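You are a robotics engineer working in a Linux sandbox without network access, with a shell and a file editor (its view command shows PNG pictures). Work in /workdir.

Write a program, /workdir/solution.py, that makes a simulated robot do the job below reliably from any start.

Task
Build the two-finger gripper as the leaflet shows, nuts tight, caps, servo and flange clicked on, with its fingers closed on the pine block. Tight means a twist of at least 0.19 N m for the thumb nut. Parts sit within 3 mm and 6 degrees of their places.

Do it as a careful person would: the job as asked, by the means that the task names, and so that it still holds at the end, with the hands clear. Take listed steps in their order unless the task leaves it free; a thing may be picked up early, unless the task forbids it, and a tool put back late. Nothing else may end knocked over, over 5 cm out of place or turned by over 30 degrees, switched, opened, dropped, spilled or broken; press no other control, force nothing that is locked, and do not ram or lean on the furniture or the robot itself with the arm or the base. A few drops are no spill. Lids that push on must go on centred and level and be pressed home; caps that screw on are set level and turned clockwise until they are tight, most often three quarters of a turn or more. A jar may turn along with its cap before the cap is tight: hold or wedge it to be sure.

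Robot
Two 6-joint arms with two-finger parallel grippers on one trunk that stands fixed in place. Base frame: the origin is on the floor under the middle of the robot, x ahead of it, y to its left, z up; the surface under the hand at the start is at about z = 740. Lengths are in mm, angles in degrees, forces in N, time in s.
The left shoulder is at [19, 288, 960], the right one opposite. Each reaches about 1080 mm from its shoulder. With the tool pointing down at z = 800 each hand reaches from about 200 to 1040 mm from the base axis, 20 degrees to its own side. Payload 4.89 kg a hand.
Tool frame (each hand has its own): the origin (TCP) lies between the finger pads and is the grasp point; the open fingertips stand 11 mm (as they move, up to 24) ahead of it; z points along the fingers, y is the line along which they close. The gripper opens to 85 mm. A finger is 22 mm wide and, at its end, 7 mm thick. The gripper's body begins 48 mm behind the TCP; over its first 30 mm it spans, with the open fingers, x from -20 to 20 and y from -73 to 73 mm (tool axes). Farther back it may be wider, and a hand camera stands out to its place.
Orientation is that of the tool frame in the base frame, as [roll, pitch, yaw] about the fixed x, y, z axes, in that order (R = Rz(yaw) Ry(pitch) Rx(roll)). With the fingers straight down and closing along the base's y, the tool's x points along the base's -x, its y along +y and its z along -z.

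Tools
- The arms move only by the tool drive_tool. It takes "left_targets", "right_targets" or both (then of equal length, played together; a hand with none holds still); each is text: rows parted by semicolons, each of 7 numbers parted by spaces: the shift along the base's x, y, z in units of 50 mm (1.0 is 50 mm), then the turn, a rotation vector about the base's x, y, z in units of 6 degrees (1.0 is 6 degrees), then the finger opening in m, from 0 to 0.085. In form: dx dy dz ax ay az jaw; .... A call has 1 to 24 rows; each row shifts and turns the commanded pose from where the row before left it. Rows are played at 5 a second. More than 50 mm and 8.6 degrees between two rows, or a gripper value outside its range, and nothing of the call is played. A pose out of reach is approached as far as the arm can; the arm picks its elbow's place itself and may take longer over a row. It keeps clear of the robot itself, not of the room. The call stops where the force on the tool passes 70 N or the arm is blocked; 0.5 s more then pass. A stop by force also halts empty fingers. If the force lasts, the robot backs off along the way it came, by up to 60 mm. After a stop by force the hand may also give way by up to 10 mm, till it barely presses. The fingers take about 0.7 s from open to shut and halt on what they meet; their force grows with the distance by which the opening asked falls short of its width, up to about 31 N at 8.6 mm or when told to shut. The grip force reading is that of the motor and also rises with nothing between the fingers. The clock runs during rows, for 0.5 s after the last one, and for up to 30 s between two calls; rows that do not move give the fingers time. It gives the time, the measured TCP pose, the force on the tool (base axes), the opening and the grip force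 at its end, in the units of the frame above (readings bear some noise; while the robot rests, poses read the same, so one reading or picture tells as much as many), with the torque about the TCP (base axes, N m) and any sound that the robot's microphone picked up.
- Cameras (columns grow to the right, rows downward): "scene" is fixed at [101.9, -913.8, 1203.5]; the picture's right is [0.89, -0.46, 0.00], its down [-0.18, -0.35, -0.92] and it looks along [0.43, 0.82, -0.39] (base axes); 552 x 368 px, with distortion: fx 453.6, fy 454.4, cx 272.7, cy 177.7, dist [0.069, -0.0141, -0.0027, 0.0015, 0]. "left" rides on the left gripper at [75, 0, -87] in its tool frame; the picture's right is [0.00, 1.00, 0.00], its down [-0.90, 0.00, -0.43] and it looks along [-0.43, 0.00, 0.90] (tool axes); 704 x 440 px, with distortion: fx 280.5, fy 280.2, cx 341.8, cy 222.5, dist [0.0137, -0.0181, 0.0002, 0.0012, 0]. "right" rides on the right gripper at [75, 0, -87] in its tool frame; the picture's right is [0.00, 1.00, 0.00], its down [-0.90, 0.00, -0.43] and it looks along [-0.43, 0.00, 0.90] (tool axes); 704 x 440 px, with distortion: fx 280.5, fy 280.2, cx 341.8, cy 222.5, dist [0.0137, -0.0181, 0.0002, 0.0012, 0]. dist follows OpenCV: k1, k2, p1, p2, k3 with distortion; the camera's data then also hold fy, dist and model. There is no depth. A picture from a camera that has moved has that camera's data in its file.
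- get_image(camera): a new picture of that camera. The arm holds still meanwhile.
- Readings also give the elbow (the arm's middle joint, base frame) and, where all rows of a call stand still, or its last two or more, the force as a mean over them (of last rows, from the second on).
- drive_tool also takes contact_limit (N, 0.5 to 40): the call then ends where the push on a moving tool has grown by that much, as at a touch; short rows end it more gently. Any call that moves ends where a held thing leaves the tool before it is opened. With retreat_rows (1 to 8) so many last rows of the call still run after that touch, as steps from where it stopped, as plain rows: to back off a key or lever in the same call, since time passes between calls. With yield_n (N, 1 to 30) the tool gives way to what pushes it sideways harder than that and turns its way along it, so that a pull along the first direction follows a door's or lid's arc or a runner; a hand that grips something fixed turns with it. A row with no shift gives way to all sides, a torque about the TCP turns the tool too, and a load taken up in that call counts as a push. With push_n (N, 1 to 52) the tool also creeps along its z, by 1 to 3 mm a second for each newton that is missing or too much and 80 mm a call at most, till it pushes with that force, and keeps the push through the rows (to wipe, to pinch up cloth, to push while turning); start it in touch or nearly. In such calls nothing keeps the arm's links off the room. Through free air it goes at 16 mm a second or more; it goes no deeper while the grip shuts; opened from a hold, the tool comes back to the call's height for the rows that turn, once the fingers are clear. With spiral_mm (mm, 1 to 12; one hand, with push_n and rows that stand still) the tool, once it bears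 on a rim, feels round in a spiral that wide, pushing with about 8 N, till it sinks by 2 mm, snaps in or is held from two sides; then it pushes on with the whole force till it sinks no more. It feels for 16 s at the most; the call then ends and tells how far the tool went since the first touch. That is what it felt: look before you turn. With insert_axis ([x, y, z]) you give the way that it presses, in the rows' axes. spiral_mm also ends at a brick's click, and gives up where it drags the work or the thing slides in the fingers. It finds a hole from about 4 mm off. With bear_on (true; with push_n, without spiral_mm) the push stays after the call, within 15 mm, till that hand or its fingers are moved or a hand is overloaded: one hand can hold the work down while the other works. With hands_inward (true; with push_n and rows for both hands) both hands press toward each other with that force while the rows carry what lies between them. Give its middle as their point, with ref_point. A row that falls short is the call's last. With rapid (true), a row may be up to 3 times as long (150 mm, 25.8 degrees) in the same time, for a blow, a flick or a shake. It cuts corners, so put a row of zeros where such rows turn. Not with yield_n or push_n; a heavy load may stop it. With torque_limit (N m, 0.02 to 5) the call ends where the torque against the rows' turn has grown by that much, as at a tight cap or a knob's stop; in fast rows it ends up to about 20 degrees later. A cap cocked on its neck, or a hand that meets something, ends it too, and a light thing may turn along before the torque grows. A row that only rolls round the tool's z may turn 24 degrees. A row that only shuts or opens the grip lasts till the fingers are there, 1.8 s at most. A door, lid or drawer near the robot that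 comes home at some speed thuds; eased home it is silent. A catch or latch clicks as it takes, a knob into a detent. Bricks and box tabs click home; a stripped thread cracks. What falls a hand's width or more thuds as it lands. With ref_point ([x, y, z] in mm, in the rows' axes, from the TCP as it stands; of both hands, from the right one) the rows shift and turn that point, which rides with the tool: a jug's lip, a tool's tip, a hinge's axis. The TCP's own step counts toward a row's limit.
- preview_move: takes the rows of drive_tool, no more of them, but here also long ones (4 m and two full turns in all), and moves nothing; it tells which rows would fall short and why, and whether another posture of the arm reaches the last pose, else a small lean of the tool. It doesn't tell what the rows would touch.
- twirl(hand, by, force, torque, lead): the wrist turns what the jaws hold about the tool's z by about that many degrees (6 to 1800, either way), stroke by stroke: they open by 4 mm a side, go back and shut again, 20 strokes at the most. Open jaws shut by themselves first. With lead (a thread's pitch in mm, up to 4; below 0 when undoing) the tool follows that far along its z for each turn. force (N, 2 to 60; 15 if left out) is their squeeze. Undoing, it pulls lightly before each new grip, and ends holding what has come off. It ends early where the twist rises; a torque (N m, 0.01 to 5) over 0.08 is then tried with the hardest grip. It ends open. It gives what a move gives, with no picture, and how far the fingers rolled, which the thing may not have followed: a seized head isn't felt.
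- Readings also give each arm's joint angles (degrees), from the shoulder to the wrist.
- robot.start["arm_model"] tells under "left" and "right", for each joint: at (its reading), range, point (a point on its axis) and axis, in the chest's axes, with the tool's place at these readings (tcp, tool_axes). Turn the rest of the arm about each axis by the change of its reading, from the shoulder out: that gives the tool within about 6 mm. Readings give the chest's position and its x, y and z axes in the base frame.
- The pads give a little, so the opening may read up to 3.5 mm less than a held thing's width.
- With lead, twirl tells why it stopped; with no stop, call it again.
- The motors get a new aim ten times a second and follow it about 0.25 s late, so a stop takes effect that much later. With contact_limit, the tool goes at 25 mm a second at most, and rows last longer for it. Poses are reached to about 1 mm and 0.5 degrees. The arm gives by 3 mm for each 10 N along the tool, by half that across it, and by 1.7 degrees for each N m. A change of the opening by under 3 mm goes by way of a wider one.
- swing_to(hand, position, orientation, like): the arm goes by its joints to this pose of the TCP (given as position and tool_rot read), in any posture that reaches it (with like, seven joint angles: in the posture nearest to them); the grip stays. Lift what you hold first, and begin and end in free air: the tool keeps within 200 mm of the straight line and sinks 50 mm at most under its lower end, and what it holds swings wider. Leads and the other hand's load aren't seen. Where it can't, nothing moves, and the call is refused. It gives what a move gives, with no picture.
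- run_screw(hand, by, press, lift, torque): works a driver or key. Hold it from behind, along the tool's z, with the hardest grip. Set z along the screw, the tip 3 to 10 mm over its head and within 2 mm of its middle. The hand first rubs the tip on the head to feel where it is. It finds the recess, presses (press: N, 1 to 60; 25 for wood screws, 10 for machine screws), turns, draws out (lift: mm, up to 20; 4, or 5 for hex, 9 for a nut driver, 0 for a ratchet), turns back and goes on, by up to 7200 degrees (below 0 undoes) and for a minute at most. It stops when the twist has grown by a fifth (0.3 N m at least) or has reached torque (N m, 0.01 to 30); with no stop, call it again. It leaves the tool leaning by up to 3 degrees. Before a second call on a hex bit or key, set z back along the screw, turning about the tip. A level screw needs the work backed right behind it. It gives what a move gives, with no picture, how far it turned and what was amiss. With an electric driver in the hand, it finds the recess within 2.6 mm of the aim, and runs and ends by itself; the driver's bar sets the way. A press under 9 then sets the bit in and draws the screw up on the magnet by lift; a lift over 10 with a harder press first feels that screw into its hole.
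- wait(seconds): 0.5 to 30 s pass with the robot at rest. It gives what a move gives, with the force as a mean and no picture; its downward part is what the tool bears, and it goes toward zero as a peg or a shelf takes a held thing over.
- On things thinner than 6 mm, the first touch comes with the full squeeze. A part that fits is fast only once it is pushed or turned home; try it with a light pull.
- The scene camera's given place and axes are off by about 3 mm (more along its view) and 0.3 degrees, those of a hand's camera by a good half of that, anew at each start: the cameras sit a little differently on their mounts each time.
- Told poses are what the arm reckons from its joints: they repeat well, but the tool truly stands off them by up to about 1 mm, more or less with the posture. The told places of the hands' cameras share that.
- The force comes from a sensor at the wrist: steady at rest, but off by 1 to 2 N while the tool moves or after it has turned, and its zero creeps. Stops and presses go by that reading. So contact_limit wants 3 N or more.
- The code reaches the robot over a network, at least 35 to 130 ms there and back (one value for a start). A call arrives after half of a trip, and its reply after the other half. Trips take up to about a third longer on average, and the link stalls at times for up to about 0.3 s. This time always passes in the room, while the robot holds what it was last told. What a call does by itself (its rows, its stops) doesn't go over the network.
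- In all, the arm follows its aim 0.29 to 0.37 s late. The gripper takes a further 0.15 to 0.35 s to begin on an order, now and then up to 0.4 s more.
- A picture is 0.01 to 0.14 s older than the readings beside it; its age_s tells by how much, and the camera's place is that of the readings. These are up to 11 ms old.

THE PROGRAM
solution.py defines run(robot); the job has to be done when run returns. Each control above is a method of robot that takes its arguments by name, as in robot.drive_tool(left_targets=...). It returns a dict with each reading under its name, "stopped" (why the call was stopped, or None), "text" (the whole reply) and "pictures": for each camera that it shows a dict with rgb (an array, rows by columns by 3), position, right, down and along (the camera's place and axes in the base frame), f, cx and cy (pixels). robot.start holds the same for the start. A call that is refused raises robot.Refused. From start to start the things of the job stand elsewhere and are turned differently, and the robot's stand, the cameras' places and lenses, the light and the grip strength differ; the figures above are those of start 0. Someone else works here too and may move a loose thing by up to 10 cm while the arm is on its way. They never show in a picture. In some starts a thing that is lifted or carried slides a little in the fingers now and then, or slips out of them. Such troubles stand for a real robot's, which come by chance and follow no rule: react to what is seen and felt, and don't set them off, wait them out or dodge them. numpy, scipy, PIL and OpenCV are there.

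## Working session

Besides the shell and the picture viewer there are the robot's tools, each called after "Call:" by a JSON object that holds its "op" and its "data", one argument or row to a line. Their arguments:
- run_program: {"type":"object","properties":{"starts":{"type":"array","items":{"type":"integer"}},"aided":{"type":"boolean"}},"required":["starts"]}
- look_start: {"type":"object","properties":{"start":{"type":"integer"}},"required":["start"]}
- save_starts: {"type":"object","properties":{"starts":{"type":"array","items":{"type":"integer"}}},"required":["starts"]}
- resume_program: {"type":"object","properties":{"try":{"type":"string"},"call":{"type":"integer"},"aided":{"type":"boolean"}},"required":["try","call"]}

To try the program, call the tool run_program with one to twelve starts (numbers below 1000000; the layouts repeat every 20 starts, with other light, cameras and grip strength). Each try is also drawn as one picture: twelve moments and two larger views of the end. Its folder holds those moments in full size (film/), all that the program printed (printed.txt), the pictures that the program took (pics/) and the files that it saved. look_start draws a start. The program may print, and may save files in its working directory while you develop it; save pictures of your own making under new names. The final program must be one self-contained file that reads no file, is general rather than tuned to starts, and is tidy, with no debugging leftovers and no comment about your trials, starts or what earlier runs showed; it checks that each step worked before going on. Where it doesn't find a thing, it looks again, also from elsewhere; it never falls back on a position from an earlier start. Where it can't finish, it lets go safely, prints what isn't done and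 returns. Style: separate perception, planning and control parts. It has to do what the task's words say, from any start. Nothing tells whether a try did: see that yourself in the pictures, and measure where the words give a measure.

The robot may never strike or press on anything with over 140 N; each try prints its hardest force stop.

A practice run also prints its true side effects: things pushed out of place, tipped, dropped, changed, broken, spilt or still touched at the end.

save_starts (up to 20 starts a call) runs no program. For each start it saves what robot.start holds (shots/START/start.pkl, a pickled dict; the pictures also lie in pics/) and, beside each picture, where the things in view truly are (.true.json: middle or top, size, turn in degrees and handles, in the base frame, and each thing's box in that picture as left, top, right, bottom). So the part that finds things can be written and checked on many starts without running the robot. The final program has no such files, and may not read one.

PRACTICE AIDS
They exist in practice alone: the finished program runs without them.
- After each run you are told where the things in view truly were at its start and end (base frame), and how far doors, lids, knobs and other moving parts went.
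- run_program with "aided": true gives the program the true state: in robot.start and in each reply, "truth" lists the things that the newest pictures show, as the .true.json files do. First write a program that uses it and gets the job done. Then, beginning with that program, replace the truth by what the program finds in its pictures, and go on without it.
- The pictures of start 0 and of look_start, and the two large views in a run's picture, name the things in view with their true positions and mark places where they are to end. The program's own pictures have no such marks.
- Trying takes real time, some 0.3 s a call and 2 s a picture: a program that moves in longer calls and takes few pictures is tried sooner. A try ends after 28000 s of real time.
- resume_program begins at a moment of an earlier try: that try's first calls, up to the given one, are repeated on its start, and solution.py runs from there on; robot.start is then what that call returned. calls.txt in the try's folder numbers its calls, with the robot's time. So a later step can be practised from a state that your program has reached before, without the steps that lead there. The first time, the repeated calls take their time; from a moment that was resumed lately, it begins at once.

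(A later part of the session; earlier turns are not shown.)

```bash
cd /workdir; cat src/h_arm.py src/i_work.py
```

```text
# ======================================================================================
# Control: one arm
# ======================================================================================

class Trouble(Exception):
    """Something didn't work as planned."""


class DeadEnd(Trouble):
    """A trouble that another try wouldn't mend."""


class Lost(Trouble):
    """It is no longer known how a part lies; site is a point near which it should be."""

    def __init__(self, kind, site, what):
        super().__init__(f"the {kind.name} {what}")
        self.kind, self.site = kind, np.array(site[:3], float)


class Link:
    """The robot, its newest readings, and the count of parts that it has heard snap on."""

    def __init__(self, robot):
        self.robot, self.readings, self.snaps = robot, robot.start, 0

    def call(self, name, **arguments):
        try:
            reply = getattr(self.robot, name)(**arguments)
        except self.robot.Refused as refusal:
            raise Trouble(f"{name} was refused: {refusal}") from refusal
        if "left_position" in reply:
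            self.readings = reply
        heard = str(reply.get("heard"))
        self.snaps += heard.count("snap") + heard.count("click") - heard.count("pop")
        return reply


class Load:
    """A part in the jaws; held is its pose in the hand's frame, sag how much lower it may hang once it has shifted."""

    SLIDE = 12.0

    def __init__(self, kind, width, held):
        self.kind, self.width, self.held, self.sag = kind, width, held, 0.0

    def shifted(self):
        self.sag = 25.0
        return Trouble(f"the {self.kind.name} has shifted in the jaws")


def camera_axes(picture):
    u, _, vt = np.linalg.svd(np.column_stack([picture["right"], picture["down"], picture["along"]]))
    return u @ vt


def straight(start, goal, step, turn_step=8.0):
    """Poses in even steps from just after the start to the goal."""
    shift, turn = goal[:3, 3] - start[:3, 3], turn_of(goal @ inverse(start))
    count = max(1, math.ceil(max(np.linalg.norm(shift) / step, np.linalg.norm(turn) / turn_step)))
    poses = [twist(turn=turn * k / count) @ start for k in range(1, count + 1)]
    for k, T in enumerate(poses, 1):
        T[:3, 3] = start[:3, 3] + shift * k / count
    return poses


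class Arm:
    """Moves one hand. aim is the commanded pose; offset takes the arm's readings to the scene's frame."""

    def __init__(self, link, side):
        self.link, self.side = link, side
        start = link.readings
        self.reach = Reach(np.add(start["chest position"], start["arm_model"][side]["point"][0]))
        self.offset = np.zeros(3)
        self.aim, self.jaw = self.pose, min(self.opening, WIDE_OPEN)
        picture = start["pictures"][side]
        self.mount = twist(camera_axes(picture).T @ (picture["position"] - self.pose[:3, 3]))
        self.tint = self.load = None

    @property
    def pose(self):
        T = twist(self.link.readings[self.side + "_position"] + self.offset)
        T[:3, :3] = Rotation.from_euler("xyz", self.link.readings[self.side + "_tool_rot"], degrees=True).as_matrix()
        return T @ TOOL_TO_HAND

    @property
    def opening(self):
        return float(self.link.readings[self.side + "_opening"])

    @property
    def torque(self):
        """The torque on the hand about the vertical."""
        return float(self.link.readings[self.side + "_moment"][2])

    @property
    def boxes(self):
        """Boxes that hold the hand, with its load, while the jaws go to the opening asked."""
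        load = self.load
        if load:
            return with_load(hand_boxes(self.opening, self.opening), load.kind, load.held, max(load.sag, load.SLIDE))
        return hand_boxes(min(self.jaw, self.opening), min(max(self.jaw, self.opening), WIDE_OPEN))

    def look(self):
        picture = self.link.call("get_image", camera=self.side)["pictures"][self.side]
        wrist = twist(self.pose[:3, 3])
        wrist[:3, :3] = camera_axes(picture)
        view = View(picture, wrist @ self.mount, self.pose, self.opening)
        if self.tint is not None:
            view.sort_paints(self.tint)
        return view

    def _rows(self, chain):
        rows = [[*(b[:3, 3] - a[:3, 3]) / 50, *turn_of(b @ inverse(a)) / 6, self.jaw / 1000]
                for a, b in zip(chain, chain[1:])]
        return {self.side + "_targets": "; ".join(" ".join(f"{value:.5f}" for value in row) for row in rows)}

    def can_pass(self, poses):
        """Whether the hand can go through these poses without the arm meeting the robot or a joint's end."""
        return "fall short" not in self.link.call("preview_move", **self._rows([self.aim, *poses]))["text"]

    def play(self, poses, **options):
        """Plays one row for each pose; tells whether the hand got to the last one."""
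        for first in range(0, len(poses), 24):
            chain = [self.aim] + poses[first:first + 24]
            stopped = self.link.call("drive_tool", **self._rows(chain), **options)["stopped"]
            self.aim = chain[-1]
            if stopped and "contact_limit" in options:
                self.aim = self._got_to(chain)
            elif stopped or "push_n" in options or not (options or self.is_at(self.aim, 4)):
                self.aim = self.pose
            self._check_load(poses[:first + 24])
            if self.aim is not chain[-1]:
                return False
        return True

    def is_at(self, goal, distance):
        return (np.linalg.norm(goal[:3, 3] - self.pose[:3, 3]) < distance
                and np.linalg.norm(turn_of(goal @ inverse(self.pose))) < 0.6 * distance)

    def _got_to(self, chain):
        """The commanded pose after a touch: on the rows' line, as far along as the hand got."""
        line = [T for a, b in zip(chain, chain[1:]) for T in straight(a, b, 0.2, 0.2)]
        here = self.pose[:3, 3]
        nearest = min([chain[0]] + line, key=lambda T: np.linalg.norm(T[:3, 3] - here))
        return nearest if np.linalg.norm(nearest[:3, 3] - here) < 3 else self.pose

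    def _check_load(self, poses):
        """Checks the opening against the load's width; a part is missed a few rows after it has left the jaws."""
        load = self.load
        if load and self.opening < self.jaw + 2:
            self.load = None
            row = int(np.argmin([np.linalg.norm(T[:3, 3] - self.pose[:3, 3]) for T in poses]))
            raise Lost(load.kind, carry(poses[max(0, row - 3)] @ load.held, load.kind.model.middle), "has slipped")
        if load and not load.sag and not self._spans(load.width):
            raise load.shifted()

    def _spans(self, width):
        return max(width - 4.5, 3) < self.opening < width + 2

    def go(self, goal, step=45.0, **options):
        return self.play(straight(self.aim, goal, step), **options)

    def follow(self, path, goal, step):
        """Goes up to a path, along it and down to the goal."""
        across = [path[0]]
        for T, after in zip(path[1:], path[2:]):
            if len(straight(across[-1], after, step + 3, 8.4)) > 1:
                across += straight(across[-1], T, step + 3, 8.4)
        across += straight(across[-1], path[-1], step + 3, 8.4)
        rise = straight(self.aim, path[0], step) if path[0][2, 3] > self.aim[2, 3] + 3 else []
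        return self.play(rise + across + path[-1:] + straight(path[-1], goal, step))

    def feel(self, shift, limit=5.0, step=5.0):
        """Shifts the hand; tells whether it got there without a push of more than the limit."""
        return self.go(twist(shift) @ self.aim, step, contact_limit=limit)

    def lower(self, distance, limit=5.0, step=5.0):
        return self.feel((0, 0, -distance), limit, step)

    def feel_round(self, radius, force):
        """Lets a held part that bears on a rim feel round for its seat, and pushes it home."""
        self.play([self.aim] * 3, push_n=force, spiral_mm=radius)

    def lift(self, distance, step=20.0):
        return self.go(raised(self.aim, distance), step)

    def get_free(self):
        """Takes a hand that the robot's body or the other arm hems in toward the open table, and up."""
        for x, y in ((60, 0), (45, 45), (0, 60), (45, -45), (0, -60), (-60, 0)):
            aside = twist((x, self.reach.side * y, 15)) @ self.aim
            if self.can_pass([aside, raised(aside, 90)]):
                self.go(aside, 5, contact_limit=8)
                self.lift(90)
                return

    def settle(self, goal, axis, keys, tolerance):
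        """Corrects the commanded pose till these points of the hand's frame are on the goal, seen along an axis."""
        for attempt in range(7):
            misses = carry(goal, keys) - carry(self.pose, keys)
            turn = turn_of(goal @ inverse(self.pose))
            miss = max(np.linalg.norm(np.cross(misses, axis), axis=1).max(), 0.6 * np.linalg.norm(turn))
            if miss < tolerance * (1 + 0.12 * attempt):
                break
            gain, shift = 0.6 if attempt else 0.8, goal[:3, 3] - self.pose[:3, 3]
            aim = twist(turn=gain * turn) @ self.aim
            aim[:3, 3] = self.aim[:3, 3] + gain * (shift - (shift @ axis) * axis)
            self.go(aim)
        self.aim = self.pose

    def relax(self):
        """Takes the push off whatever the hand bears down on."""
        lag = self.pose[2, 3] - self.aim[2, 3]
        if lag > 1.3:
            self.lift(lag, 3)

    def set_jaw(self, opening):
        self.load, self.jaw = None, min(max(opening, 0.0), WIDE_OPEN)
        self.play([self.aim])

    def grip(self, width):
        """Shuts the jaws with their full force; tells whether they hold something that wide."""
        self.jaw = max(0.0, width - 12)
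        self.play([self.aim] * 3)
        return self._spans(width)

    def twirl(self, by, torque, lead):
        """Turns what stands between the jaws, stroke by stroke; tells how far, and whether it met the torque."""
        self.load = None
        reply = self.link.call("twirl", hand=self.side, by=by, force=15, torque=torque, lead=lead)
        self.aim, self.jaw = self.pose, min(self.opening, WIDE_OPEN)
        rolled = re.search(r"fingers rolled: (-?[\d.]+)", reply["text"])
        return float(rolled[1]) if rolled else 0.0, bool(reply["stopped"])
# ======================================================================================
# Control: both arms at the table
# ======================================================================================

class Workplace:
    """Both arms and what they know of the table; arm is the one at work."""

    TABLE_GUESS, SURVEY_HEIGHT = 740.0, 320.0
    SURVEY_SPOTS = ((675, 170), (410, 170), (410, 520), (675, 520))

    def __init__(self, robot):
        self.link = Link(robot)
        self.arms = {side: Arm(self.link, side) for side in ("left", "right")}
        self.arm = self.arms["right"]
        self.scene = None

    @property
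    def reaches(self):
        return {side: arm.reach for side, arm in self.arms.items()}

    def way_to(self, goal, arm):
        return way(self.scene, arm.reach, arm.aim, goal, arm.boxes, arm.load is not None)

    def can_visit(self, side, goal):
        """Whether a hand can come along its fingers to a pose and leave it again; it is then the one at work."""
        arm, back = self.use(side), goal @ pose(z=65)
        path = self.way_to(back, arm)
        return arm.can_pass(path[::1 + len(path) // 16] + [path[-1], back, goal, back, raised(back, 70)])

    def travel(self, goal, stay_clear=False, arm=None):
        """Takes a hand over all things to the goal; with stay_clear it stops short where they are near."""
        arm = arm or self.arm
        if stay_clear:
            clear = max(clear_height(goal, arm.boxes, self.scene.obstacles(), 10), arm.reach.lowest(goal))
            goal = raised(goal, max(0.0, clear - goal[2, 3]))
        for attempt in range(3):
            if attempt == 2:
                arm.get_free()
            if arm.follow(self.way_to(goal, arm), goal, 24 if arm.load else 45):
                return
        raise Trouble(f"the {arm.side} hand didn't get where it was sent")

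    def park(self, arm):
        spot = arm.reach.base + (350, arm.reach.side * 270)
        goal = pose(*spot, self.scene.level + 300, arm.reach.heading(spot))
        if np.linalg.norm(goal[:3, 3] - arm.aim[:3, 3]) > 20:
            self.travel(goal, arm=arm)

    def use(self, side):
        for arm in self.arms.values():
            if arm.side != side:
                self.park(arm)
        self.arm = self.arms[side]
        return self.arm

    def look_from(self, goal):
        self.arm.jaw = WIDE_OPEN
        self.travel(goal, stay_clear=True)
        return self.arm.look()

    def look_down(self, x, y, height, yaw=0.0):
        """A picture from over a point, by the hand that gets there."""
        goal = pose(x, y, self.scene.level + height, yaw)
        if not (self.arm.reach.allows(goal) and y * self.arm.reach.side > -150):
            self.use("left" if y > 0 else "right")
        return self.look_from(goal)

    def look_round(self, point):
        """Pictures of a point from above and from three sides, set right by the bed where they show it."""
        point = np.append(point[:2], self.scene.level + 120)
        views = [self.look_down(min(max(point[0] + 10, 380), 780), point[1], 200)]
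        if self.arm.reach.stretch(pose(*point)) > 4 or self.arm.reach.radius(pose(*point)) < Reach.NEAREST:
            self.use(min(self.arms, key=lambda side: self.arms[side].reach.stretch(pose(*point))))
        reach = self.arm.reach
        turns = sorted((-120, 0, 120), reverse=reach.wrist_turn(self.arm.aim) > 0)
        views += [self.look_from(pose(*point, reach.heading(point) + turn) @ pose(-15)) for turn in turns]
        if np.linalg.norm(point[:2] - carry(self.scene.bed, BED.middle)[:2]) < BED.radius:
            for view in views:
                bed, support = fit_bed(view, self.scene)
                if support > 0.4:
                    view.place = self.scene.bed @ inverse(bed) @ view.place
        return views

    def prepare(self):
        """Looks over the table, gauges each hand and its camera at the bed, and finds the parts."""
        views = {arm: self.survey(arm) for arm in self.arms.values()}
        self.scene = Scene(sum(views.values(), []), self.TABLE_GUESS)
        beds = {}
        for arm in self.arms.values():
            self.use(arm.side)
            change, beds[arm] = self.gauge(arm)
            arm.mount = arm.mount @ change
            for view in views[arm]:
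                view.place = view.place @ change
        bed = beds[self.arm]
        for arm in self.arms.values():
            arm.offset = carry(bed, (20, 0, 0)) - carry(beds[arm], (20, 0, 0))
            arm.aim = twist(arm.offset) @ arm.aim
            for view in views[arm]:
                view.place, view.hand = twist(arm.offset) @ view.place, twist(arm.offset) @ view.hand
        self.scene = Scene(sum(views.values(), []), bed[2, 3])
        self.scene.bed = bed

    def survey(self, arm):
        height, views = self.TABLE_GUESS + self.SURVEY_HEIGHT, []
        arm.jaw = WIDE_OPEN
        arm.lift(height - arm.aim[2, 3], 45)
        for x, y in self.SURVEY_SPOTS:
            arm.go(pose(x, arm.reach.side * y, height))
            views.append(arm.look())
        arm.tint = np.median([view.table_tint() for view in views], 0)
        for view in views:
            view.sort_paints(arm.tint)
        return views

    def gauge(self, arm):
        """Touches the bed's plate for its height, then looks at it from four sides."""
        scene = self.scene
        spot = scene.bed @ pose(-45, -22, PLATE + tip_reach(0))
        spot = min((spot, spot @ pose(yaw=180)), key=lambda H: abs(arm.reach.wrist_turn(H)))
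        arm.jaw = 0.0
        self.travel(raised(spot, 45))
        if arm.lower(65, 4):
            raise Trouble("the bed wasn't felt where it was seen")
        arm.lift(3)
        arm.lower(8, 3.5, 1)
        bed = raised(scene.bed, arm.pose[2, 3] - spot[2, 3])
        arm.lift(45)
        views = []
        for turn, x in ((-125, 50), (-40, -30), (45, 60), (130, -20)):
            at = carry(bed, (x, 0, 85))
            views.append(self.look_from(pose(*at, arm.reach.heading(at) + turn)))
        change, bed, support = calibrate(views, bed, scene.standing()[2:])
        if support < 0.4:
            raise Trouble(f"the {arm.side} camera couldn't be gauged on the bed")
        return change, bed
```

```bash
cd /workdir; cat src/g_xgrasp.py; tail -60 runs/035_start103/calls.txt | cut -c1-200 | tr '\n' ';'
```

```text
# ======================================================================================
# Planning: grasps
# ======================================================================================

RELEASE, STEEPEST = 6.0, 60.0


class Grasp:
    """A way to hold a part: pinch is the frame between the fingertips, in the part's frame.

    Grasps of one family differ only by a turn of a round part, so they mount it equally well.
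    """

    def __init__(self, pinch, width, cost, family=None, roll=0.0):
        self.pinch, self.width, self.cost, self.family = pinch, width, cost, family
        self.hand = pinch @ twist(turn=(roll, 0, 0)) @ pose(z=tip_reach(width - 1))

    def boxes(self, gap):
        return hand_boxes(self.width - 1, min(self.width + 2 * gap, WIDE_OPEN))

    def held(self, hand, T):
        """The pose in the hand of a part that stood at T, once the jaws have centred it."""
        seen = inverse(hand) @ T @ self.pinch
        pitch = math.degrees(math.atan2(seen[0, 2], seen[2, 2]))
        return twist((seen[0, 3], 0, seen[2, 3]), (0, pitch, 0)) @ inverse(self.pinch)


def mounting_grasps(kind):
    for x, y, yaw, width, tips, cost in kind.grasps:
        if yaw is None:
            yield from (Grasp(pose(x, y, tips, turn), width, cost, tips) for turn in range(0, 360, 15))
        else:
            yield from (Grasp(pose(x, y, tips, yaw + turn), width, cost + turn / 60, (x, tips, yaw + turn))
                        for turn in (0, 180))


def pinch_frames(thing):
    """For each pair of faces that jaws can close on: a frame between them with z as near to up as can be."""
    up = thing.pose[2, :3]
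    for x, y, z, yaw, width in thing.kind.pinches:
        if yaw == THROUGH:
            axes = [np.array([0, 0, sign]) for sign in (1.0, -1.0)]
        elif yaw is None:
            level = math.degrees(math.atan2(up[1], up[0]))
            axes = [pose(yaw=level + turn)[:3, 1] for turn in range(0, 360, 30)]
        else:
            axes = [pose(yaw=yaw + turn)[:3, 1] for turn in (0, 180)]
        for axis in axes:
            if abs(axis @ up) < 0.65:
                frame = twist((x, y, z))
                forward = unit(np.cross(axis, up))
                frame[:3, :3] = np.column_stack([forward, axis, np.cross(forward, axis)])
                yield frame, width, 6.0 * (yaw is None and width < 9) + 10 * abs(axis @ up)


def shifting_grasps(thing):
    """Upright and leaning grasps of a part as it lies, where the part itself isn't in the hand's way."""
    own = thing.kind.model.points[::2]
    for frame, width, cost in pinch_frames(thing):
        leans = [(pitch, 0) for pitch in (0, 12, -12, 22, -22, 35, 48, STEEPEST)] + [(0, 12), (0, -12)]
        for (pitch, roll), depth in itertools.product(leans, (7, 3, 0)):
            grasp = Grasp(frame @ twist(turn=(0, pitch, 0)) @ pose(z=-depth), width,
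                          cost + abs(pitch) / 8 + abs(roll) / 2 + (7 - depth) / 2, roll=roll)
            if room(grasp.pinch @ pose(z=tip_reach(width)), hand_boxes(width + 4, width + 4), own) > 0:
                yield grasp


def set_down_pose(kind, held, width):
    """The pose over the table's plane, as upright as the hand allows, in which a held part can be let go."""
    hand = inverse(held)
    axis = unit(np.cross(hand[:3, 2], UP))
    boxes = hand_boxes(width - 1, min(width + 2 * RELEASE, WIDE_OPEN))
    for tilt in range(0, 181, 6):
        T = twist(turn=tilt * axis) @ twist(-kind.model.middle)
        T = raised(T, -carry(T, kind.model.corners)[:, 2].min())
        drop = 1 - lowest_corner(T @ hand, boxes)
        if tilt_of(T @ hand) < STEEPEST + 1 and drop < 7:
            break
    return raised(T, max(drop, 0)), tilt / 2 + max(drop, 0)


def best_spin(reach, step, seat, held, width, points):
    """The turn of a part on its seat that suits the hand best, with its cost."""
    boxes = hand_boxes(width - 1, width + RELEASE)
    options = [(math.inf, 0.0)]
    for spin in np.arange(0, 360, step.kind.period or 15):
        H = seat @ pose(yaw=spin) @ inverse(held)
        if reach.allows(H):
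            strain = abs(reach.wrist_turn(H)) / (10 if step.finish == "screw" else 80)
            options.append((crowding(room(H, boxes, points)) + strain, spin))
    return min(options)


class Pick:
    """A way to take a thing; unless it is direct, the thing is then set down to be gripped anew."""

    def __init__(self, cost, side, thing, grasp, gap, direct):
        self.cost, self.side, self.thing, self.grasp, self.gap, self.direct = cost, side, thing, grasp, gap, direct

    @property
    def hand(self):
        return self.thing.pose @ self.grasp.hand


class PickPlanner:
    """Weighs the ways to take a part for one step.

    reaches holds each hand's reach under its side, failed the hand's poses in which a grip came to nothing.
    """

    DETOUR_COST = 25.0

    def __init__(self, scene, reaches, step):
        self.scene, self.reaches, self.failed = scene, reaches, []
        self.grasps = list(mounting_grasps(step.kind))
        seat = scene.bed @ step.seat(scene.mounted)
        points = nearby(scene.obstacles(loose=False), seat[:2, 3], 260)
        self.mounting, known = {}, {}
        for (side, reach), grasp in itertools.product(reaches.items(), self.grasps):
            key = side, grasp.family
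            if key not in known:
                known[key] = best_spin(reach, step, seat, inverse(grasp.hand), grasp.width, points)[0]
            self.mounting[side, grasp] = known[key]
        self.detour = self.DETOUR_COST + min(cost + grasp.cost for (_, grasp), cost in self.mounting.items())

    def _picks(self, thing, grasps, direct, hands):
        """The picks with these grasps; hands holds the pose of each hand that may be used."""
        points = nearby(self.scene.obstacles(without=thing), thing.middle, 330)
        for grasp in grasps:
            H = thing.pose @ grasp.hand
            sides = [side for side in hands if self.reaches[side].allows(H)]
            if tilt_of(H) > 15:
                sides = [side for side in sides if self.reaches[side].wrist_clear(H, points, self.scene.level)]
            gaps = [(gap, cost) for gap, cost in ((6, 0), (3, 3), (1.8, 12))
                    if lowest_corner(H, grasp.boxes(gap)) > self.scene.level + 0.7]
            if not sides or not gaps:
                continue
            tight, gap = min((crowding(room(H, grasp.boxes(gap), points)) + cost, gap) for gap, cost in gaps)
            tight += 20 * sum(np.linalg.norm((H - T)[:3, 3]) < 6 and abs(H[:3, 1] @ T[:3, 1]) > 0.93
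                              for T in self.failed)
            if not direct:
                tight += self.detour + set_down_pose(thing.kind, inverse(grasp.hand), grasp.width)[1]
            for side in sides:
                reach = self.reaches[side]
                turn = abs(reach.wrist_turn(H) - reach.wrist_turn(hands[side]))
                far = np.linalg.norm(H[:2, 3] - hands[side][:2, 3])
                cost = grasp.cost + tight + reach.stretch(H) + turn / 60 + far / 200
                yield Pick(cost + (self.mounting[side, grasp] if direct else 0), side, thing, grasp, gap, direct)

    def ranked(self, things, hands):
        """The ways to take one of these things, the best first."""
        picks = [pick for thing in things if self.scene.stands_on_table(thing)
                 for pick in self._picks(thing, self.grasps, True, hands)]
        yield from sorted((pick for pick in picks if pick.cost < self.detour + 8), key=lambda pick: pick.cost)
        picks = [pick for pick in picks if pick.cost >= self.detour + 8]
        picks += [pick for thing in things for pick in self._picks(thing, shifting_grasps(thing), False, hands)]
        yield from sorted((pick for pick in picks if pick.cost < math.inf), key=lambda pick: pick.cost)

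    def resting_places(self, side, hand, load):
        """Poses on the free table where this hand can leave its load so that it can be taken well, the best first."""
        scene, reach, model = self.scene, self.reaches[side], load.kind.model
        points = scene.obstacles()
        resting = set_down_pose(load.kind, load.held, load.width)[0]
        boxes = hand_boxes(load.width - 1, min(load.width + 2 * RELEASE, WIDE_OPEN))
        spots = []
        for xy in itertools.product(range(360, 760, 30), range(-540, 541, 30)):
            free = np.linalg.norm(points[::3, :2] - xy, axis=1).min() - model.radius
            if scene.table_margin(xy) > model.radius + 50 and reach.allows(pose(*xy, scene.level, reach.heading(xy))):
                spots.append((np.linalg.norm(hand[:2, 3] - xy) + 12 * max(0, 50 - free), xy))
        options, some_grasps = [], self.grasps[::4] if len(self.grasps) > 20 else self.grasps
        for rank, (far, xy) in enumerate(sorted(spots)[:40]):
            for yaw in range(0, 360, 30):
                T = pose(*xy, scene.level, yaw) @ resting
                H = T @ inverse(load.held)
                if reach.allows(H) and reach.wrist_clear(H, points, scene.level):
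                    standing = Thing(load.kind, pose(*xy, scene.level, yaw) @ pose(*-model.middle[:2]))
                    picks = self._picks(standing, some_grasps, True, dict.fromkeys(self.reaches, H))
                    then = min((pick.cost for pick in picks), default=500)
                    turn = abs(reach.wrist_turn(H) - reach.wrist_turn(hand))
                    tight = crowding(room(H, boxes, nearby(points, H[:2, 3], 330)) - 6)
                    options.append((far / 30 + turn / 60 + tight + reach.stretch(H) + min(then, 500), T))
            options.sort(key=lambda option: option[0])
            while rank > 1 and options and options[0][0] < self.detour + 10:
                yield options.pop(0)[1]
        yield from (T for _, T in options)


def pin_grip(scene, reaches, link, yaw):
    """The side, the width and the hand's poses with which a link is swung by its pin or cap to a yaw."""
    T = scene.mounted[link].pose
    width = 16 if f"rear {link.split()[0]} cap" in scene.mounted else 8
    axis = carry(scene.bed @ T, (LINK_LENGTH, 0, 0))
    points = nearby(scene.obstacles(), axis, 200)
    points = points[np.linalg.norm(points[:, :2] - axis[:2], axis=1) > width / 2 + 1.5]
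    options = []
    for (side, reach), turn in itertools.product(reaches.items(), range(0, 360, 15)):
        grasp = Grasp(pose(LINK_LENGTH, 0, 23, turn), width, 0)
        path = [scene.bed @ pose(*T[:3, 3], angle) @ grasp.hand for angle in np.linspace(yaw_of(T), yaw, 10)]
        if reach.allows(path[0]) and reach.allows(path[-1]):
            tight = sum(crowding(room(H, grasp.boxes(4), points)) for H in (path[0], path[-1]))
            options.append((tight + reach.stretch(path[0]) + abs(reach.wrist_turn(path[0])) / 60, side, path))
    _, side, path = min(options, key=lambda option: option[0])
    return side, width, path
524 1243.5 s drive_tool;525 1243.6 s get_image;526 1258.5 s drive_tool;527 1258.6 s get_image;528 1264.0 s drive_tool;529 1264.1 s get_image;530 1265.7 s preview_move;531 1268.2 s drive_tool;532 1268.4 s get_image;533 1268.6 s preview_move;534 1270.8 s drive_tool;535 1272.9 s drive_tool;536 1274.7 s drive_tool;537 1274.8 s get_image;538 1276.2 s drive_tool;539 1281.3 s drive_tool;540 1282.9 s drive_tool;541 1285.5 s drive_tool;542 1285.6 s get_image;543 1286.8 s drive_tool;544 1288.7 s drive_tool;545 1292.9 s drive_tool;546 1294.0 s drive_tool;547 1296.0 s drive_tool;548 1297.2 s drive_tool;549 1299.0 s drive_tool;550 1299.1 s get_image;551 1299.4 s preview_move;552 1305.1 s drive_tool;553 1306.2 s drive_tool;554 1306.4 s get_image;555 1306.5 s preview_move;556 1308.7 s drive_tool;557 1309.7 s drive_tool;558 1312.1 s drive_tool;559 1313.9 s drive_tool;560 1314.0 s get_image;561 1315.4 s drive_tool;562 1321.5 s drive_tool;563 1323.8 s drive_tool;564 1324.8 s drive_tool;565 1325.8 s drive_tool;566 1329.0 s drive_tool;567 1329.1 s get_image;568 1333.6 s drive_tool;569 1333.7 s get_image;570 1338.1 s drive_tool;571 1338.2 s get_image;572 1342.9 s drive_tool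;573 1343.0 s get_image;574 1358.9 s drive_tool;575 1359.0 s get_image;576 1363.5 s drive_tool;577 1363.6 s get_image;578 1368.2 s drive_tool;579 1368.3 s get_image;580 1373.0 s drive_tool;581 1373.1 s get_image;582 1390.6 s drive_tool;583 1391.8 s drive_tool;
```

```bash
cd /workdir; python - <<'E'
import cv2, numpy as np
d='runs/035_start103/pics/'
names=['603_right','607_right','613_right','620_right','622_right','624_right']
im=[cv2.imread(d+n+'.png') for n in names]
for i,n in zip(im,names): cv2.putText(i,n,(5,20),0,0.7,(0,0,255),2)
cv2.imwrite('tmp/a.png',np.vstack([np.hstack(im[k:k+2]) for k in (0,2,4)]))
E
ls runs/035_start103/film; cat src/z_dev.py | head -120; cat tr.sh
```

```text
00_0s.png
01_37s.png
02_79s.png
03_106s.png
04_160s.png
05_233s.png
06_331s.png
07_562s.png
08_886s.png
09_1040s.png
10_1219s.png
11_1392s.png
# ---- development tail (not part of the final program)
import pickle, time, traceback, base64, zlib, sys
np.set_printoptions(precision=2, suppress=True, linewidth=220)
class Dev:
    f = None; views = []; calls = CALL0; step = ''; b = None; t0 = time.time()
def dlog(*a):
    if Dev.f is None: Dev.f = open('trace.txt', 'w')
    print(*a, file=Dev.f, flush=True)
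def six(T): return np.append(T[:3, 3], turn_of(T))
def dump_state(b):
    s = b.scene
    return dict(arm=b.arm.side, load=b.arm.load and {**b.arm.load.__dict__, 'kind': b.arm.load.kind.name},
                arms={k: {x: y for x, y in a.__dict__.items() if x not in ('link', 'reach', 'load')} for k, a in b.arms.items()},
                extra={k: v for k, v in b.__dict__.items() if k not in ('link', 'arms', 'arm', 'scene', 'load', 'lost')},
                scene=s and {**s.__dict__, 'loose': [{**t.__dict__, 'kind': t.kind.name} for t in s.loose],
                             'mounted': {n: {**t.__dict__, 'kind': t.kind.name} for n, t in s.mounted.items()}})
def _obj(cls, d):
    o = cls.__new__(cls); o.__dict__.update(d)
    if 'kind' in d: o.kind = {k.name: k for k in KINDS}[d['kind']]
    return o
def load_scene(d):
    s = _obj(Scene, d); s.loose = [_obj(Thing, t) for t in s.loose]; s.mounted = {n: _obj(Thing, t) for n, t in s.mounted.items()}
    return s
class Tap:
    def __init__(s, robot): s.robot = robot; s.start = robot.start; s.Refused = robot.Refused
    def __getattr__(s, name):
        def call(**k):
            r = getattr(s.robot, name)(**k); Dev.calls += 1
            if name == 'get_image':
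                Dev.pic = r['pictures'][k['camera']]; return r
            if name == 'preview_move':
                if 'fall short' in r['text']: dlog('  ', Dev.calls, 'PREVIEW', r['text'][:150], 'has readings' if 'left_position' in r else '')
                return r
            h = k.get('hand') or ('left' if 'left_targets' in k else 'right' if 'right_targets' in k else Dev.b.arm.side)
            o = {a: b for a, b in k.items() if 'targets' not in a and a != 'hand'}; cmd = ''
            if h + '_targets' in k:
                rows = np.array([x.split() for x in k[h + '_targets'].split(';')], float)
                cmd = f"n{len(rows)} d{rows[:, :3].sum(0) * 50} w{rows[:, 3:6].sum(0) * 6} j{rows[-1, 6] * 1000:.1f}"
            if h + '_position' not in r:
                dlog('  ', Dev.calls, name, r.get('text')); return r
            known = [x for x in r if x.startswith(('left_', 'right_', 'chest')) or x in ('text', 'time_s', 'stopped', 'pictures', 'truth')]
            more = {x: r[x] for x in r if x not in known}
            txt = [l for l in r['text'].split('\n') if not l.startswith(('left_', 'right_', 'chest', 'time_s')) and 'joints allow' not in l]
            T = twist(r[h + '_position']); T[:3, :3] = Rotation.from_euler('xyz', r[h + '_tool_rot'], degrees=True).as_matrix(); T = T @ TOOL_TO_HAND
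            dlog('  ', Dev.calls, f"t{r['time_s']}", h[0], name if name != 'drive_tool' else '', cmd, o or '', '->', T[:3, 3], f"y{yaw_of(T):.1f}", 'F', r[h + '_ft_force'],
                 'M', r[h + '_moment'], 'o', r[h + '_opening'], r[h + '_gripper_force'], 'STOP' if r['stopped'] else '', ' | '.join(txt).replace('the commanded pose now lies on the row\'s line, as far along as the tool got', ''))
            return r
        return call
def wrap_fn(owner, name, show):
    g = owner[name] if isinstance(owner, dict) else getattr(owner, name)
    def h(*a, **k):
        r = g(*a, **k); show(r, *a, **k); return r
    if isinstance(owner, dict): owner[name] = h
    else: setattr(owner, name, h)
def _look(v, arm):
    p = {k: Dev.pic[k] for k in ('f', 'fy', 'cx', 'cy', 'dist')}
    p.update(png=cv2.imencode('.png', v.rgb)[1].tobytes(), place=v.place, hand=v.hand, opening=v.opening, side=arm.side, step=Dev.step, call=Dev.calls, state=dump_state(Dev.b),
             caller=[sys._getframe(k).f_code.co_name for k in (2, 3, 4, 5)])
    with open('views.pkl', 'ab') as f: pickle.dump(p, f)
    dlog('  ', Dev.calls, 'LOOK', len(Dev.views), p['caller']); Dev.views.append(0)
def hook():
    G = globals()
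    wrap_fn(Arm, 'look', _look)
    wrap_fn(G, 'calibrate', lambda r, *a: dlog('CAL', six(r[0]), six(r[1]), f'{r[2]:.2f}'))
    wrap_fn(G, 'fit_bed', lambda r, v, s, *a: dlog(' bed', six(inverse(pose(*v.hand[:2, 3], s.level)) @ r[0] @ inverse(s.bed) @ pose(*v.hand[:2, 3], s.level)), f'{r[1]:.2f}'))
    wrap_fn(G, 'fit_mounted', lambda r, v, s, b, n, *a, **k: dlog(' mounted', n, r[0][:3, 3], f'{yaw_of(r[0]):.2f}', 'was', s.mounted[n].pose[:3, 3], f'{yaw_of(s.mounted[n].pose):.2f}', f'{r[1]:.2f}'))
    show_held = lambda tag, r, v, h: dlog(tag, six(pose(z=tip_reach(v.opening) - 4) @ r[0] @ inverse(h) @ pose(z=4 - tip_reach(v.opening))), f'{r[1]:.2f}')
    wrap_fn(G, 'fit_held', lambda r, v, k, h, *a, **kw: a or show_held(' held', r, v, h))
    wrap_fn(G, 'follow_held', lambda r, v, k, h: show_held(' followed', r, v, h))
    wrap_fn(G, 'fit_swing', lambda r, v, b, m, n, a: dlog(' swing', n[0], len(n), f'{a[0]:.1f} -> {r:.1f}'))
    wrap_fn(Hunt, 'best', lambda r, h: dlog(' hunt', h.kind.name, 'site', h.site, '->', r[1].middle, 'bed', carry(inverse(Dev.b.scene.bed), r[1].middle), f'tilt {tilt_of(r[1].pose):.0f} low {lowest_point(r[1].pose, h.kind) - h.level:.1f} grade {r[0]:.2f}'))
    wrap_fn(Handler, 'choose', lambda r, *a, **k: r and dlog(' pick', r.side, r.thing.middle, f'yaw {yaw_of(r.hand):.0f} tilt {tilt_of(r.hand):.0f} cost {r.cost:.1f} gap {r.gap} pinch', r.grasp.pinch[:3, 3], f'{yaw_of(r.grasp.pinch):.0f}', '' if r.direct else 'RELAY'))
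    wrap_fn(Arm, 'settle', lambda r, arm, goal, *a, **k: dlog(' settled', (goal - arm.pose)[:3, 3], turn_of(goal @ inverse(arm.pose))))
    wrap_fn(Builder, 'line_up', lambda r, b, *a, **k: dlog(' goal', r[:3, 3] - b.arm.offset, f'{yaw_of(r):.2f} tilt {tilt_of(r):.2f}'))
    wrap_fn(Builder, 'inspect_finger', lambda r, b, c, *a: dlog(' finger', c, np.array(r)))
    init = Trouble.__init__
    def tinit(self, *a): dlog('TROUBLE', Dev.calls, *a); init(self, *a)
    Trouble.__init__ = tinit
    build = Builder.build
    def stepwise(self, steps):
        for step in steps:
            if step.name in self.scene.mounted: continue
            Dev.step = step.name
            with open('states.pkl', 'ab') as f: pickle.dump((step.name, Dev.calls, dump_state(self)), f)
            if step.name == STOP_AT: raise SystemExit
            dlog('STEP', step.name, 'call', Dev.calls, f'real {time.time() - Dev.t0:.0f} cpu {time.process_time():.0f}')
            build(self, [step])
        Dev.step = 'end'
        with open('states.pkl', 'ab') as f: pickle.dump(('end', Dev.calls, dump_state(self)), f)
        dlog('STEP end call', Dev.calls)
    Builder.build = stepwise
    binit = Builder.__init__
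    def newinit(self, robot):
        Dev.b = self
        if not STATE: return binit(self, robot)
        d = pickle.loads(zlib.decompress(base64.b64decode(STATE)))
        self.link = Link(robot); self.arms = {}; self.lost = []
        for k, a in d['arms'].items():
            self.arms[k] = _obj(Arm, a); self.arms[k].load = None; self.arms[k].link = self.link; self.arms[k].reach = Reach((60, 420 if k == 'left' else -420))
        self.arm = self.arms[d['arm']]; self.scene = load_scene(d['scene']); self.arm.load = d['load'] and _obj(Load, d['load']); self.__dict__.update(d['extra'])
        Builder.prepare = lambda self: None
    Builder.__init__ = newinit
plain_run = run
def run(robot):
    hook()
    try: (EXPERIMENT or plain_run)(Tap(robot))
    except SystemExit: pass
    except Exception:
        dlog(traceback.format_exc()); print(traceback.format_exc()[-900:])
    print('calls', Dev.calls, 'step', Dev.step, f'real {time.time() - Dev.t0:.0f}')
EXPERIMENT = None
#!/bin/bash
# tr.sh RUN [FROM [TO]] : compact trace
f=runs/$1/trace.txt
if [ -n "$3" ]; then sed -n "/STEP $2/,/STEP $3/p" $f; elif [ -n "$2" ]; then sed -n "/STEP $2/,\$p" $f; else cat $f; fi | sed -e 's/ w\[0\. 0\. 0\.\]//; s/stopped in row \([0-9]*\) ([a-z]* hand): the force on the tool changed by as much as was asked; */r\1 /; s/stops so far: [0-9]*, the hardest at [0-9]* N *|*//; s/ M \[[^]]*\]//; s/contact_limit/cl/; s/  */ /g' | cut -c1-${W:-200}
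```

View /workdir/tmp/a.png

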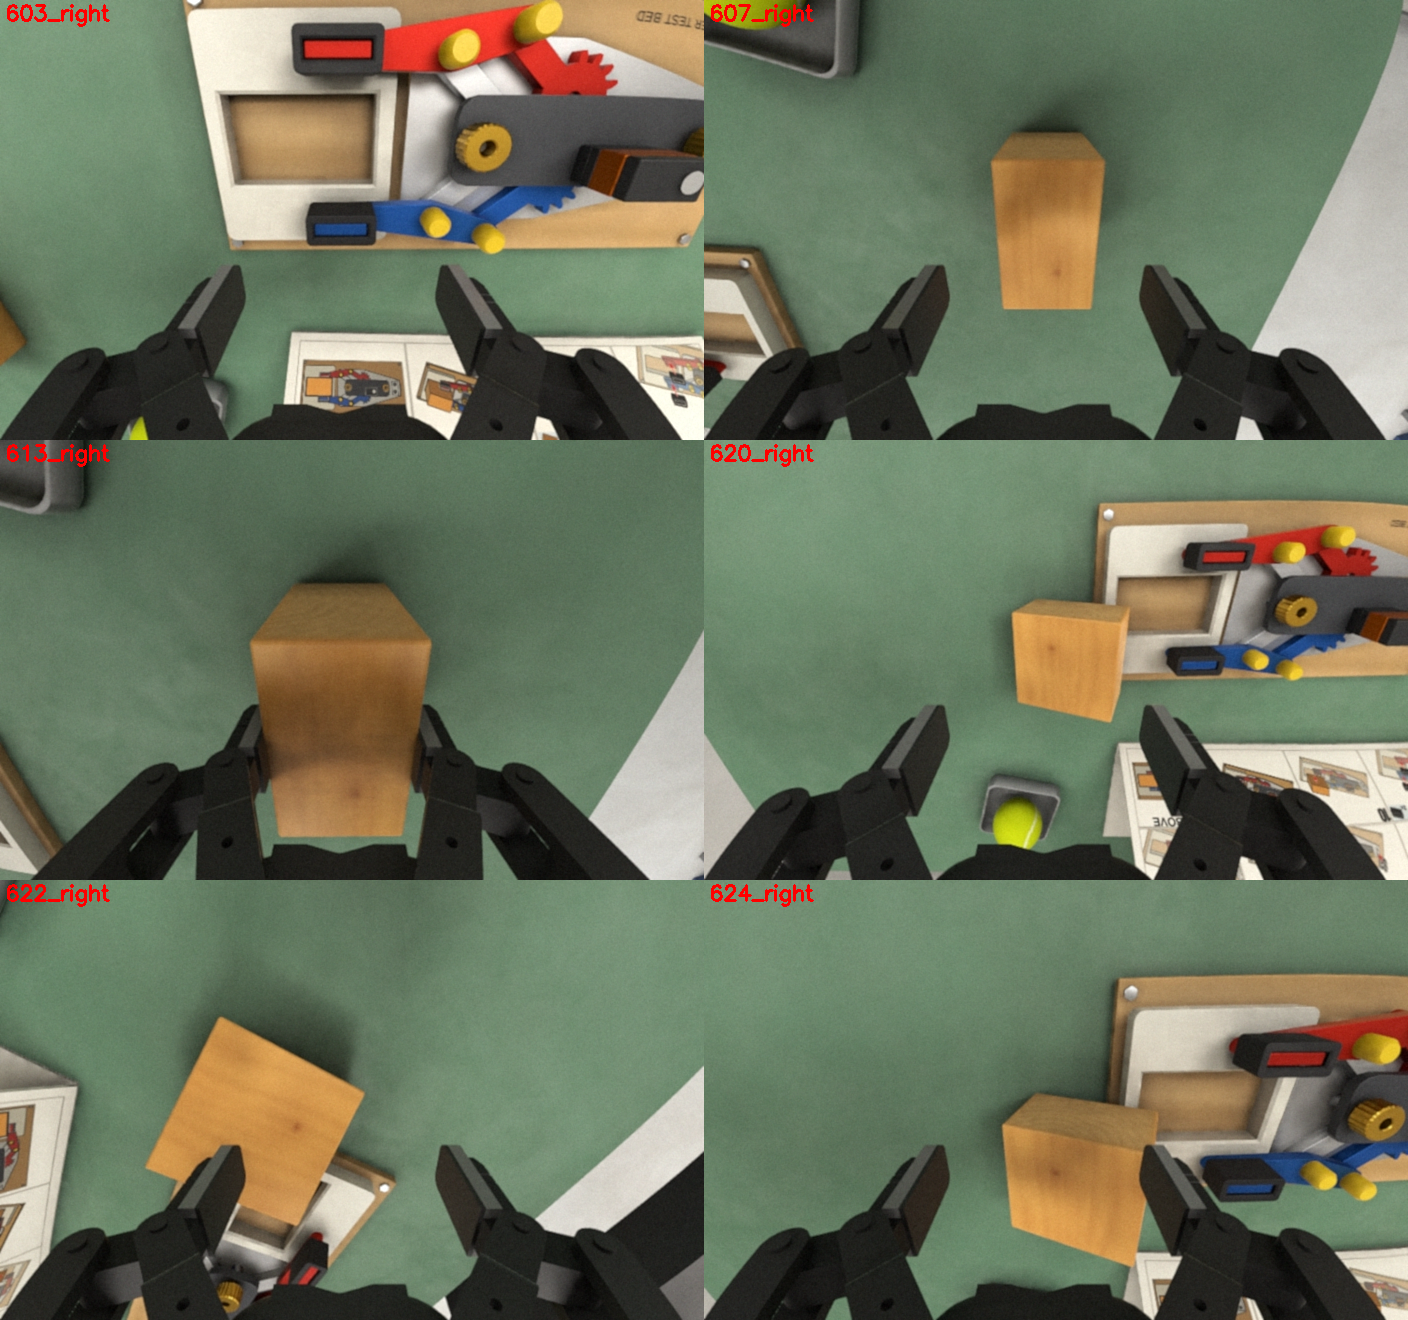

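```bash
cd /workdir; n=0; for d in runs/0{2,3}*_start*; do f=$d/trace.txt; [ -f $f ] || continue; if grep -q "STEP pine block" $f; then n=$((n+1)); t=$(sed -n "/STEP pine block/,/STEP end/p" $f | grep TROUBLE | cut -c1-80 | tr '\n' ';'); [ -n "$t" ] && echo "$d $t"; fi; done; echo $n; cat runs/0{2,3}*_start*/trace.txt | grep TROUBLE | sed 's/TROUBLE [0-9]* //' | sort | uniq -c | sort -rn | head -40; cat src/g_ways.py
```

```text
runs/030_start76 TROUBLE 529 the pine block has shifted in the jaws;TROUBLE 534 the pine block was put down;
runs/034_start97 TROUBLE 582 the pine block has shifted in the jaws;TROUBLE 584 the pine block has slipped;
runs/034_start98 TROUBLE 498 the pine block has shifted in the jaws;TROUBLE 503 the pine block was put down;
71
     63 the thumb nut couldn't be taken
     30 the thumb nut was put down
     30 the pivot cap was put down
     29 the left hand didn't get where it was sent
     18 the thumb nut has slipped
     14 the plain link was put down
     14 the finger pad was put down
     10 the red finger was put down
      9 the red gear link was put down
      9 the pivot cap has slipped
      9 the flange was put down
      8 the drive pinion was put down
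      8 the blue gear link was put down
      8 the blue gear link has slipped
      6 the plain link has slipped
      5 the finger pad has slipped
      4 the thumb nut doesn't sit right
      4 the gear cover has slipped
      3 the pine block has shifted in the jaws
      3 the drive pinion has slipped
      3 the blue pad doesn't go home
      3 the blue finger has slipped
      2 the thumb nut slipped
      2 the red pad doesn't go home
      2 the pine block was put down
      2 the gear cover was put down
      2 the flange has slipped
      1 the servo was put down
      1 the servo has shifted in the jaws
      1 the red gear link has slipped
      1 the red finger has slipped
      1 the red finger has shifted in the jaws
      1 the red finger doesn't go home
      1 the red finger couldn't be taken
      1 the rear red cap doesn't go home
      1 the rear blue cap doesn't go home
      1 the pivot cap has shifted in the jaws
      1 the pivot cap couldn't be taken
      1 the pine block has slipped
      1 the gear cover couldn't be taken
# ======================================================================================
# Planning: reach, room and ways
# ======================================================================================

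PATH_SPACING = 12.0


def raised(T, height):
    return pose(z=height) @ T


class Reach:
    """Where one arm can hold its hand."""

    WRIST_TURN, NEAREST, FARTHEST = 166.0, 277.0, 885.0
    WRIST_HEIGHT, WRIST_OFFSET, WRIST_LENGTH, WRIST_AHEAD = 242.0, 133.8, 100.0, 170.0

    def __init__(self, base):
        self.base, self.side = np.array(base[:2], float), math.copysign(1, base[1])

    def heading(self, xy):
        """The yaw of an upright hand at which the last joint stands in the middle of its range."""
        dx, dy = np.subtract(xy[:2], self.base)
        aside = math.asin(min(1.0, self.WRIST_OFFSET / math.hypot(dx, dy)))
        return math.degrees(math.atan2(dy, dx) + self.side * aside)

    def wrist(self, H):
        """The wrist's middle, the axis of the arm's bending joints and the axis of the last joint but one."""
        middle = H[:3, 3] + self.WRIST_HEIGHT * H[:3, 2]
        across = pose(yaw=self.heading(middle))[:3, 1]
        outward = np.cross(across, H[:3, 2])
        return middle, across, outward / np.linalg.norm(outward)

    def wrist_turn(self, H):
        outward = self.wrist(H)[2]
        return -math.degrees(math.atan2(outward @ H[:3, 1], outward @ H[:3, 0]))

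    def wrist_clear(self, H, points, level):
        """Whether the wrist's joints keep off the table, the robot's body and these points."""
        middle, across, outward = self.wrist(H)
        back = middle - self.WRIST_LENGTH * outward
        joints = (middle, back, back + self.side * self.WRIST_OFFSET * across)
        return middle[0] > self.WRIST_AHEAD and all(
            p[2] > level + 85 and np.linalg.norm(points - p, axis=1).min() > 80 for p in joints)

    def radius(self, H):
        return float(np.linalg.norm(H[:2, 3] + self.WRIST_HEIGHT * H[:2, 2] - self.base))

    def lowest(self, H):
        """How low the hand can go here before the arm meets the robot's body."""
        inside = self.NEAREST - self.radius(H)
        return 790 + 2 * inside if inside > 0 else -math.inf

    def allows(self, H):
        return self.radius(H) < self.FARTHEST and H[2, 3] > self.lowest(H) and abs(self.wrist_turn(H)) < self.WRIST_TURN

    def stretch(self, H):
        """A cost for reaching far out or into the other arm's half."""
        return max(0, self.radius(H) - 560) / 25 + max(0, -self.side * H[1, 3] - 150) / 10


def nearby(points, xy, distance=190.0):
    return points[np.linalg.norm(points[:, :2] - xy[:2], axis=1) < distance]


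def box_gaps(H, boxes, points):
    """For each point and box of the hand: the gap sideways, and the point's height over the box's underside."""
    q = carry(inverse(H), points)
    q = q[q[:, 2] > boxes[:, 4].min() - 15][:, None]
    dx = np.maximum(boxes[:, 0] - q[..., 0], q[..., 0] - boxes[:, 1]).clip(0)
    dy = np.maximum(boxes[:, 2] - q[..., 1], q[..., 1] - boxes[:, 3]).clip(0)
    return np.hypot(dx, dy), q[..., 2] - boxes[:, 4]


def room(H, boxes, points):
    """The least gap sideways that the hand keeps as it comes along its fingers to a pose.

    Below 0 it is how far short of the pose the hand would be stopped.
    """
    gap, over = box_gaps(H, boxes, points)
    return float(np.where(gap > 0, gap, -0.7 - over)[over > -0.7].min(initial=50))


def crowding(gap):
    return 280 - 5 * gap if gap <= 0 else 0.5 * max(0.0, 6 - gap) ** 2 + (60 if gap < 1 else 0)


def box_corners(boxes):
    return np.stack([boxes[:, list(corner)] for corner in itertools.product((0, 1), (2, 3), (4, 5))], 1)


def lowest_corner(H, boxes):
    reach_down = np.minimum(boxes[:, ::2] * H[2, :3], boxes[:, 1::2] * H[2, :3])
    return float(H[2, 3] + reach_down.sum(1).min())


def lowest_point(T, kind):
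    return float(carry(T, kind.model.corners)[:, 2].min())


def clear_height(H, boxes, points, margin=12.0):
    """The lowest height of the TCP here at which the hand is well clear of the points."""
    level = pose(*H[:2, 3], 0, yaw_of(H))
    corners = carry(inverse(raised(level, H[2, 3])) @ H, box_corners(boxes))
    upright = np.stack([corners.min(1), corners.max(1)], 2).reshape(-1, 6)
    gap, over = box_gaps(level, upright, nearby(points, H[:2, 3], np.abs(upright[:, :4]).max() + 40))
    return margin + float(over[gap < margin].max(initial=0))


def backed_off(H, boxes, points):
    """The nearest pose back along the fingers at which the hand is above the points round it."""
    for distance in range(20, 160, 10):
        back = H @ pose(z=distance)
        if clear_height(back, boxes, points, 6) < back[2, 3]:
            break
    return back


def with_load(boxes, kind, held, sag):
    corners = carry(held, kind.model.corners)
    return np.vstack([boxes, np.column_stack([corners.min(0) - sag * UP, corners.max(0)]).ravel()])


def path_over(scene, reach, points, line, start, goal, boxes, laden):
    """Poses along a line on the table, each as low as the things round it allow, and what the path costs.

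    A load is carried low and well inside the table's edge, so that it stays on the table if it falls.
    """
    cruise = 12 if laden else 110
    guesses = [reach.heading(reach.wrist(H)[0]) + reach.wrist_turn(H) for H in (start, goal)]
    yaws = [guess + wrap(yaw_of(H) - guess) for guess, H in zip(guesses, (start, goal))]
    leans = [turn_of(pose(yaw=-yaw) @ H) for yaw, H in zip(yaws, (start, goal))]
    run = np.append(0, np.cumsum(np.linalg.norm(np.diff(line, axis=0), axis=1) + 1e-3))
    turn = abs(yaws[1] - yaws[0]) + np.linalg.norm(leans[1] - leans[0])
    shares = np.linspace(0, 1, 2 + int(max(run[-1] / PATH_SPACING, turn / 4)))
    path = [pose(np.interp(s * run[-1], run, line[:, 0]), np.interp(s * run[-1], run, line[:, 1]), 0,
                 yaws[0] + s * (yaws[1] - yaws[0])) @ twist(turn=leans[0] + s * (leans[1] - leans[0])) for s in shares]
    on_table = np.array([scene.level - lowest_corner(H, boxes) for H in path])
    heights = on_table + np.clip(0.8 * run[-1] * np.minimum(shares, 1 - shares), 12, cruise)
    heights = np.maximum(heights, [max(clear_height(H, boxes, points), reach.lowest(H)) for H in path])
    cost = (2 + np.clip(heights - on_table - cruise, 0, None) / 12).sum()
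    margins = np.array([scene.table_margin(H[:2, 3]) for H in path])
    cost += 50 * sum(margin < 40 or reach.radius(H) > reach.FARTHEST for margin, H in zip(margins[1:-1], path[1:-1]))
    cost += laden * np.clip(110 + heights - on_table - margins, 0, None).sum() / 15
    apart = np.abs(np.arange(len(path))[:, None] - np.arange(len(path)))
    heights = np.maximum(heights, min(start[2, 3], goal[2, 3]))
    heights = (heights - PATH_SPACING * np.clip(apart - 2, 0, None)).max(1)
    for end, H in ((0, start), (-1, goal)):
        heights = np.maximum(heights, H[2, 3] - 1.5 * PATH_SPACING * apart[end])
    return cost, [raised(H, height) for H, height in zip(path, heights)]


def way(scene, reach, start, goal, boxes, laden):
    """Poses from above the start to above the goal, clear of all things."""
    a, b = start[:2, 3], goal[:2, 3]
    aside = np.array([a[1] - b[1], b[0] - a[0]]) / max(np.linalg.norm(b - a), 1)
    lines = [np.array([a, b])]
    if np.linalg.norm(b - a) > 120:
        lines += [np.array([a, a + share * (b - a) + offset * aside, b])
                  for share in (0.3, 0.6, 0.95) for offset in (-130, -65, 65, 130)]
    points, options = scene.obstacles(), []
    for line in lines:
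        options.append(path_over(scene, reach, points, line, start, goal, boxes, laden))
        if options[0][0] < 2.3 * len(options[0][1]):
            break
    return min(options, key=lambda option: option[0])[1]
```

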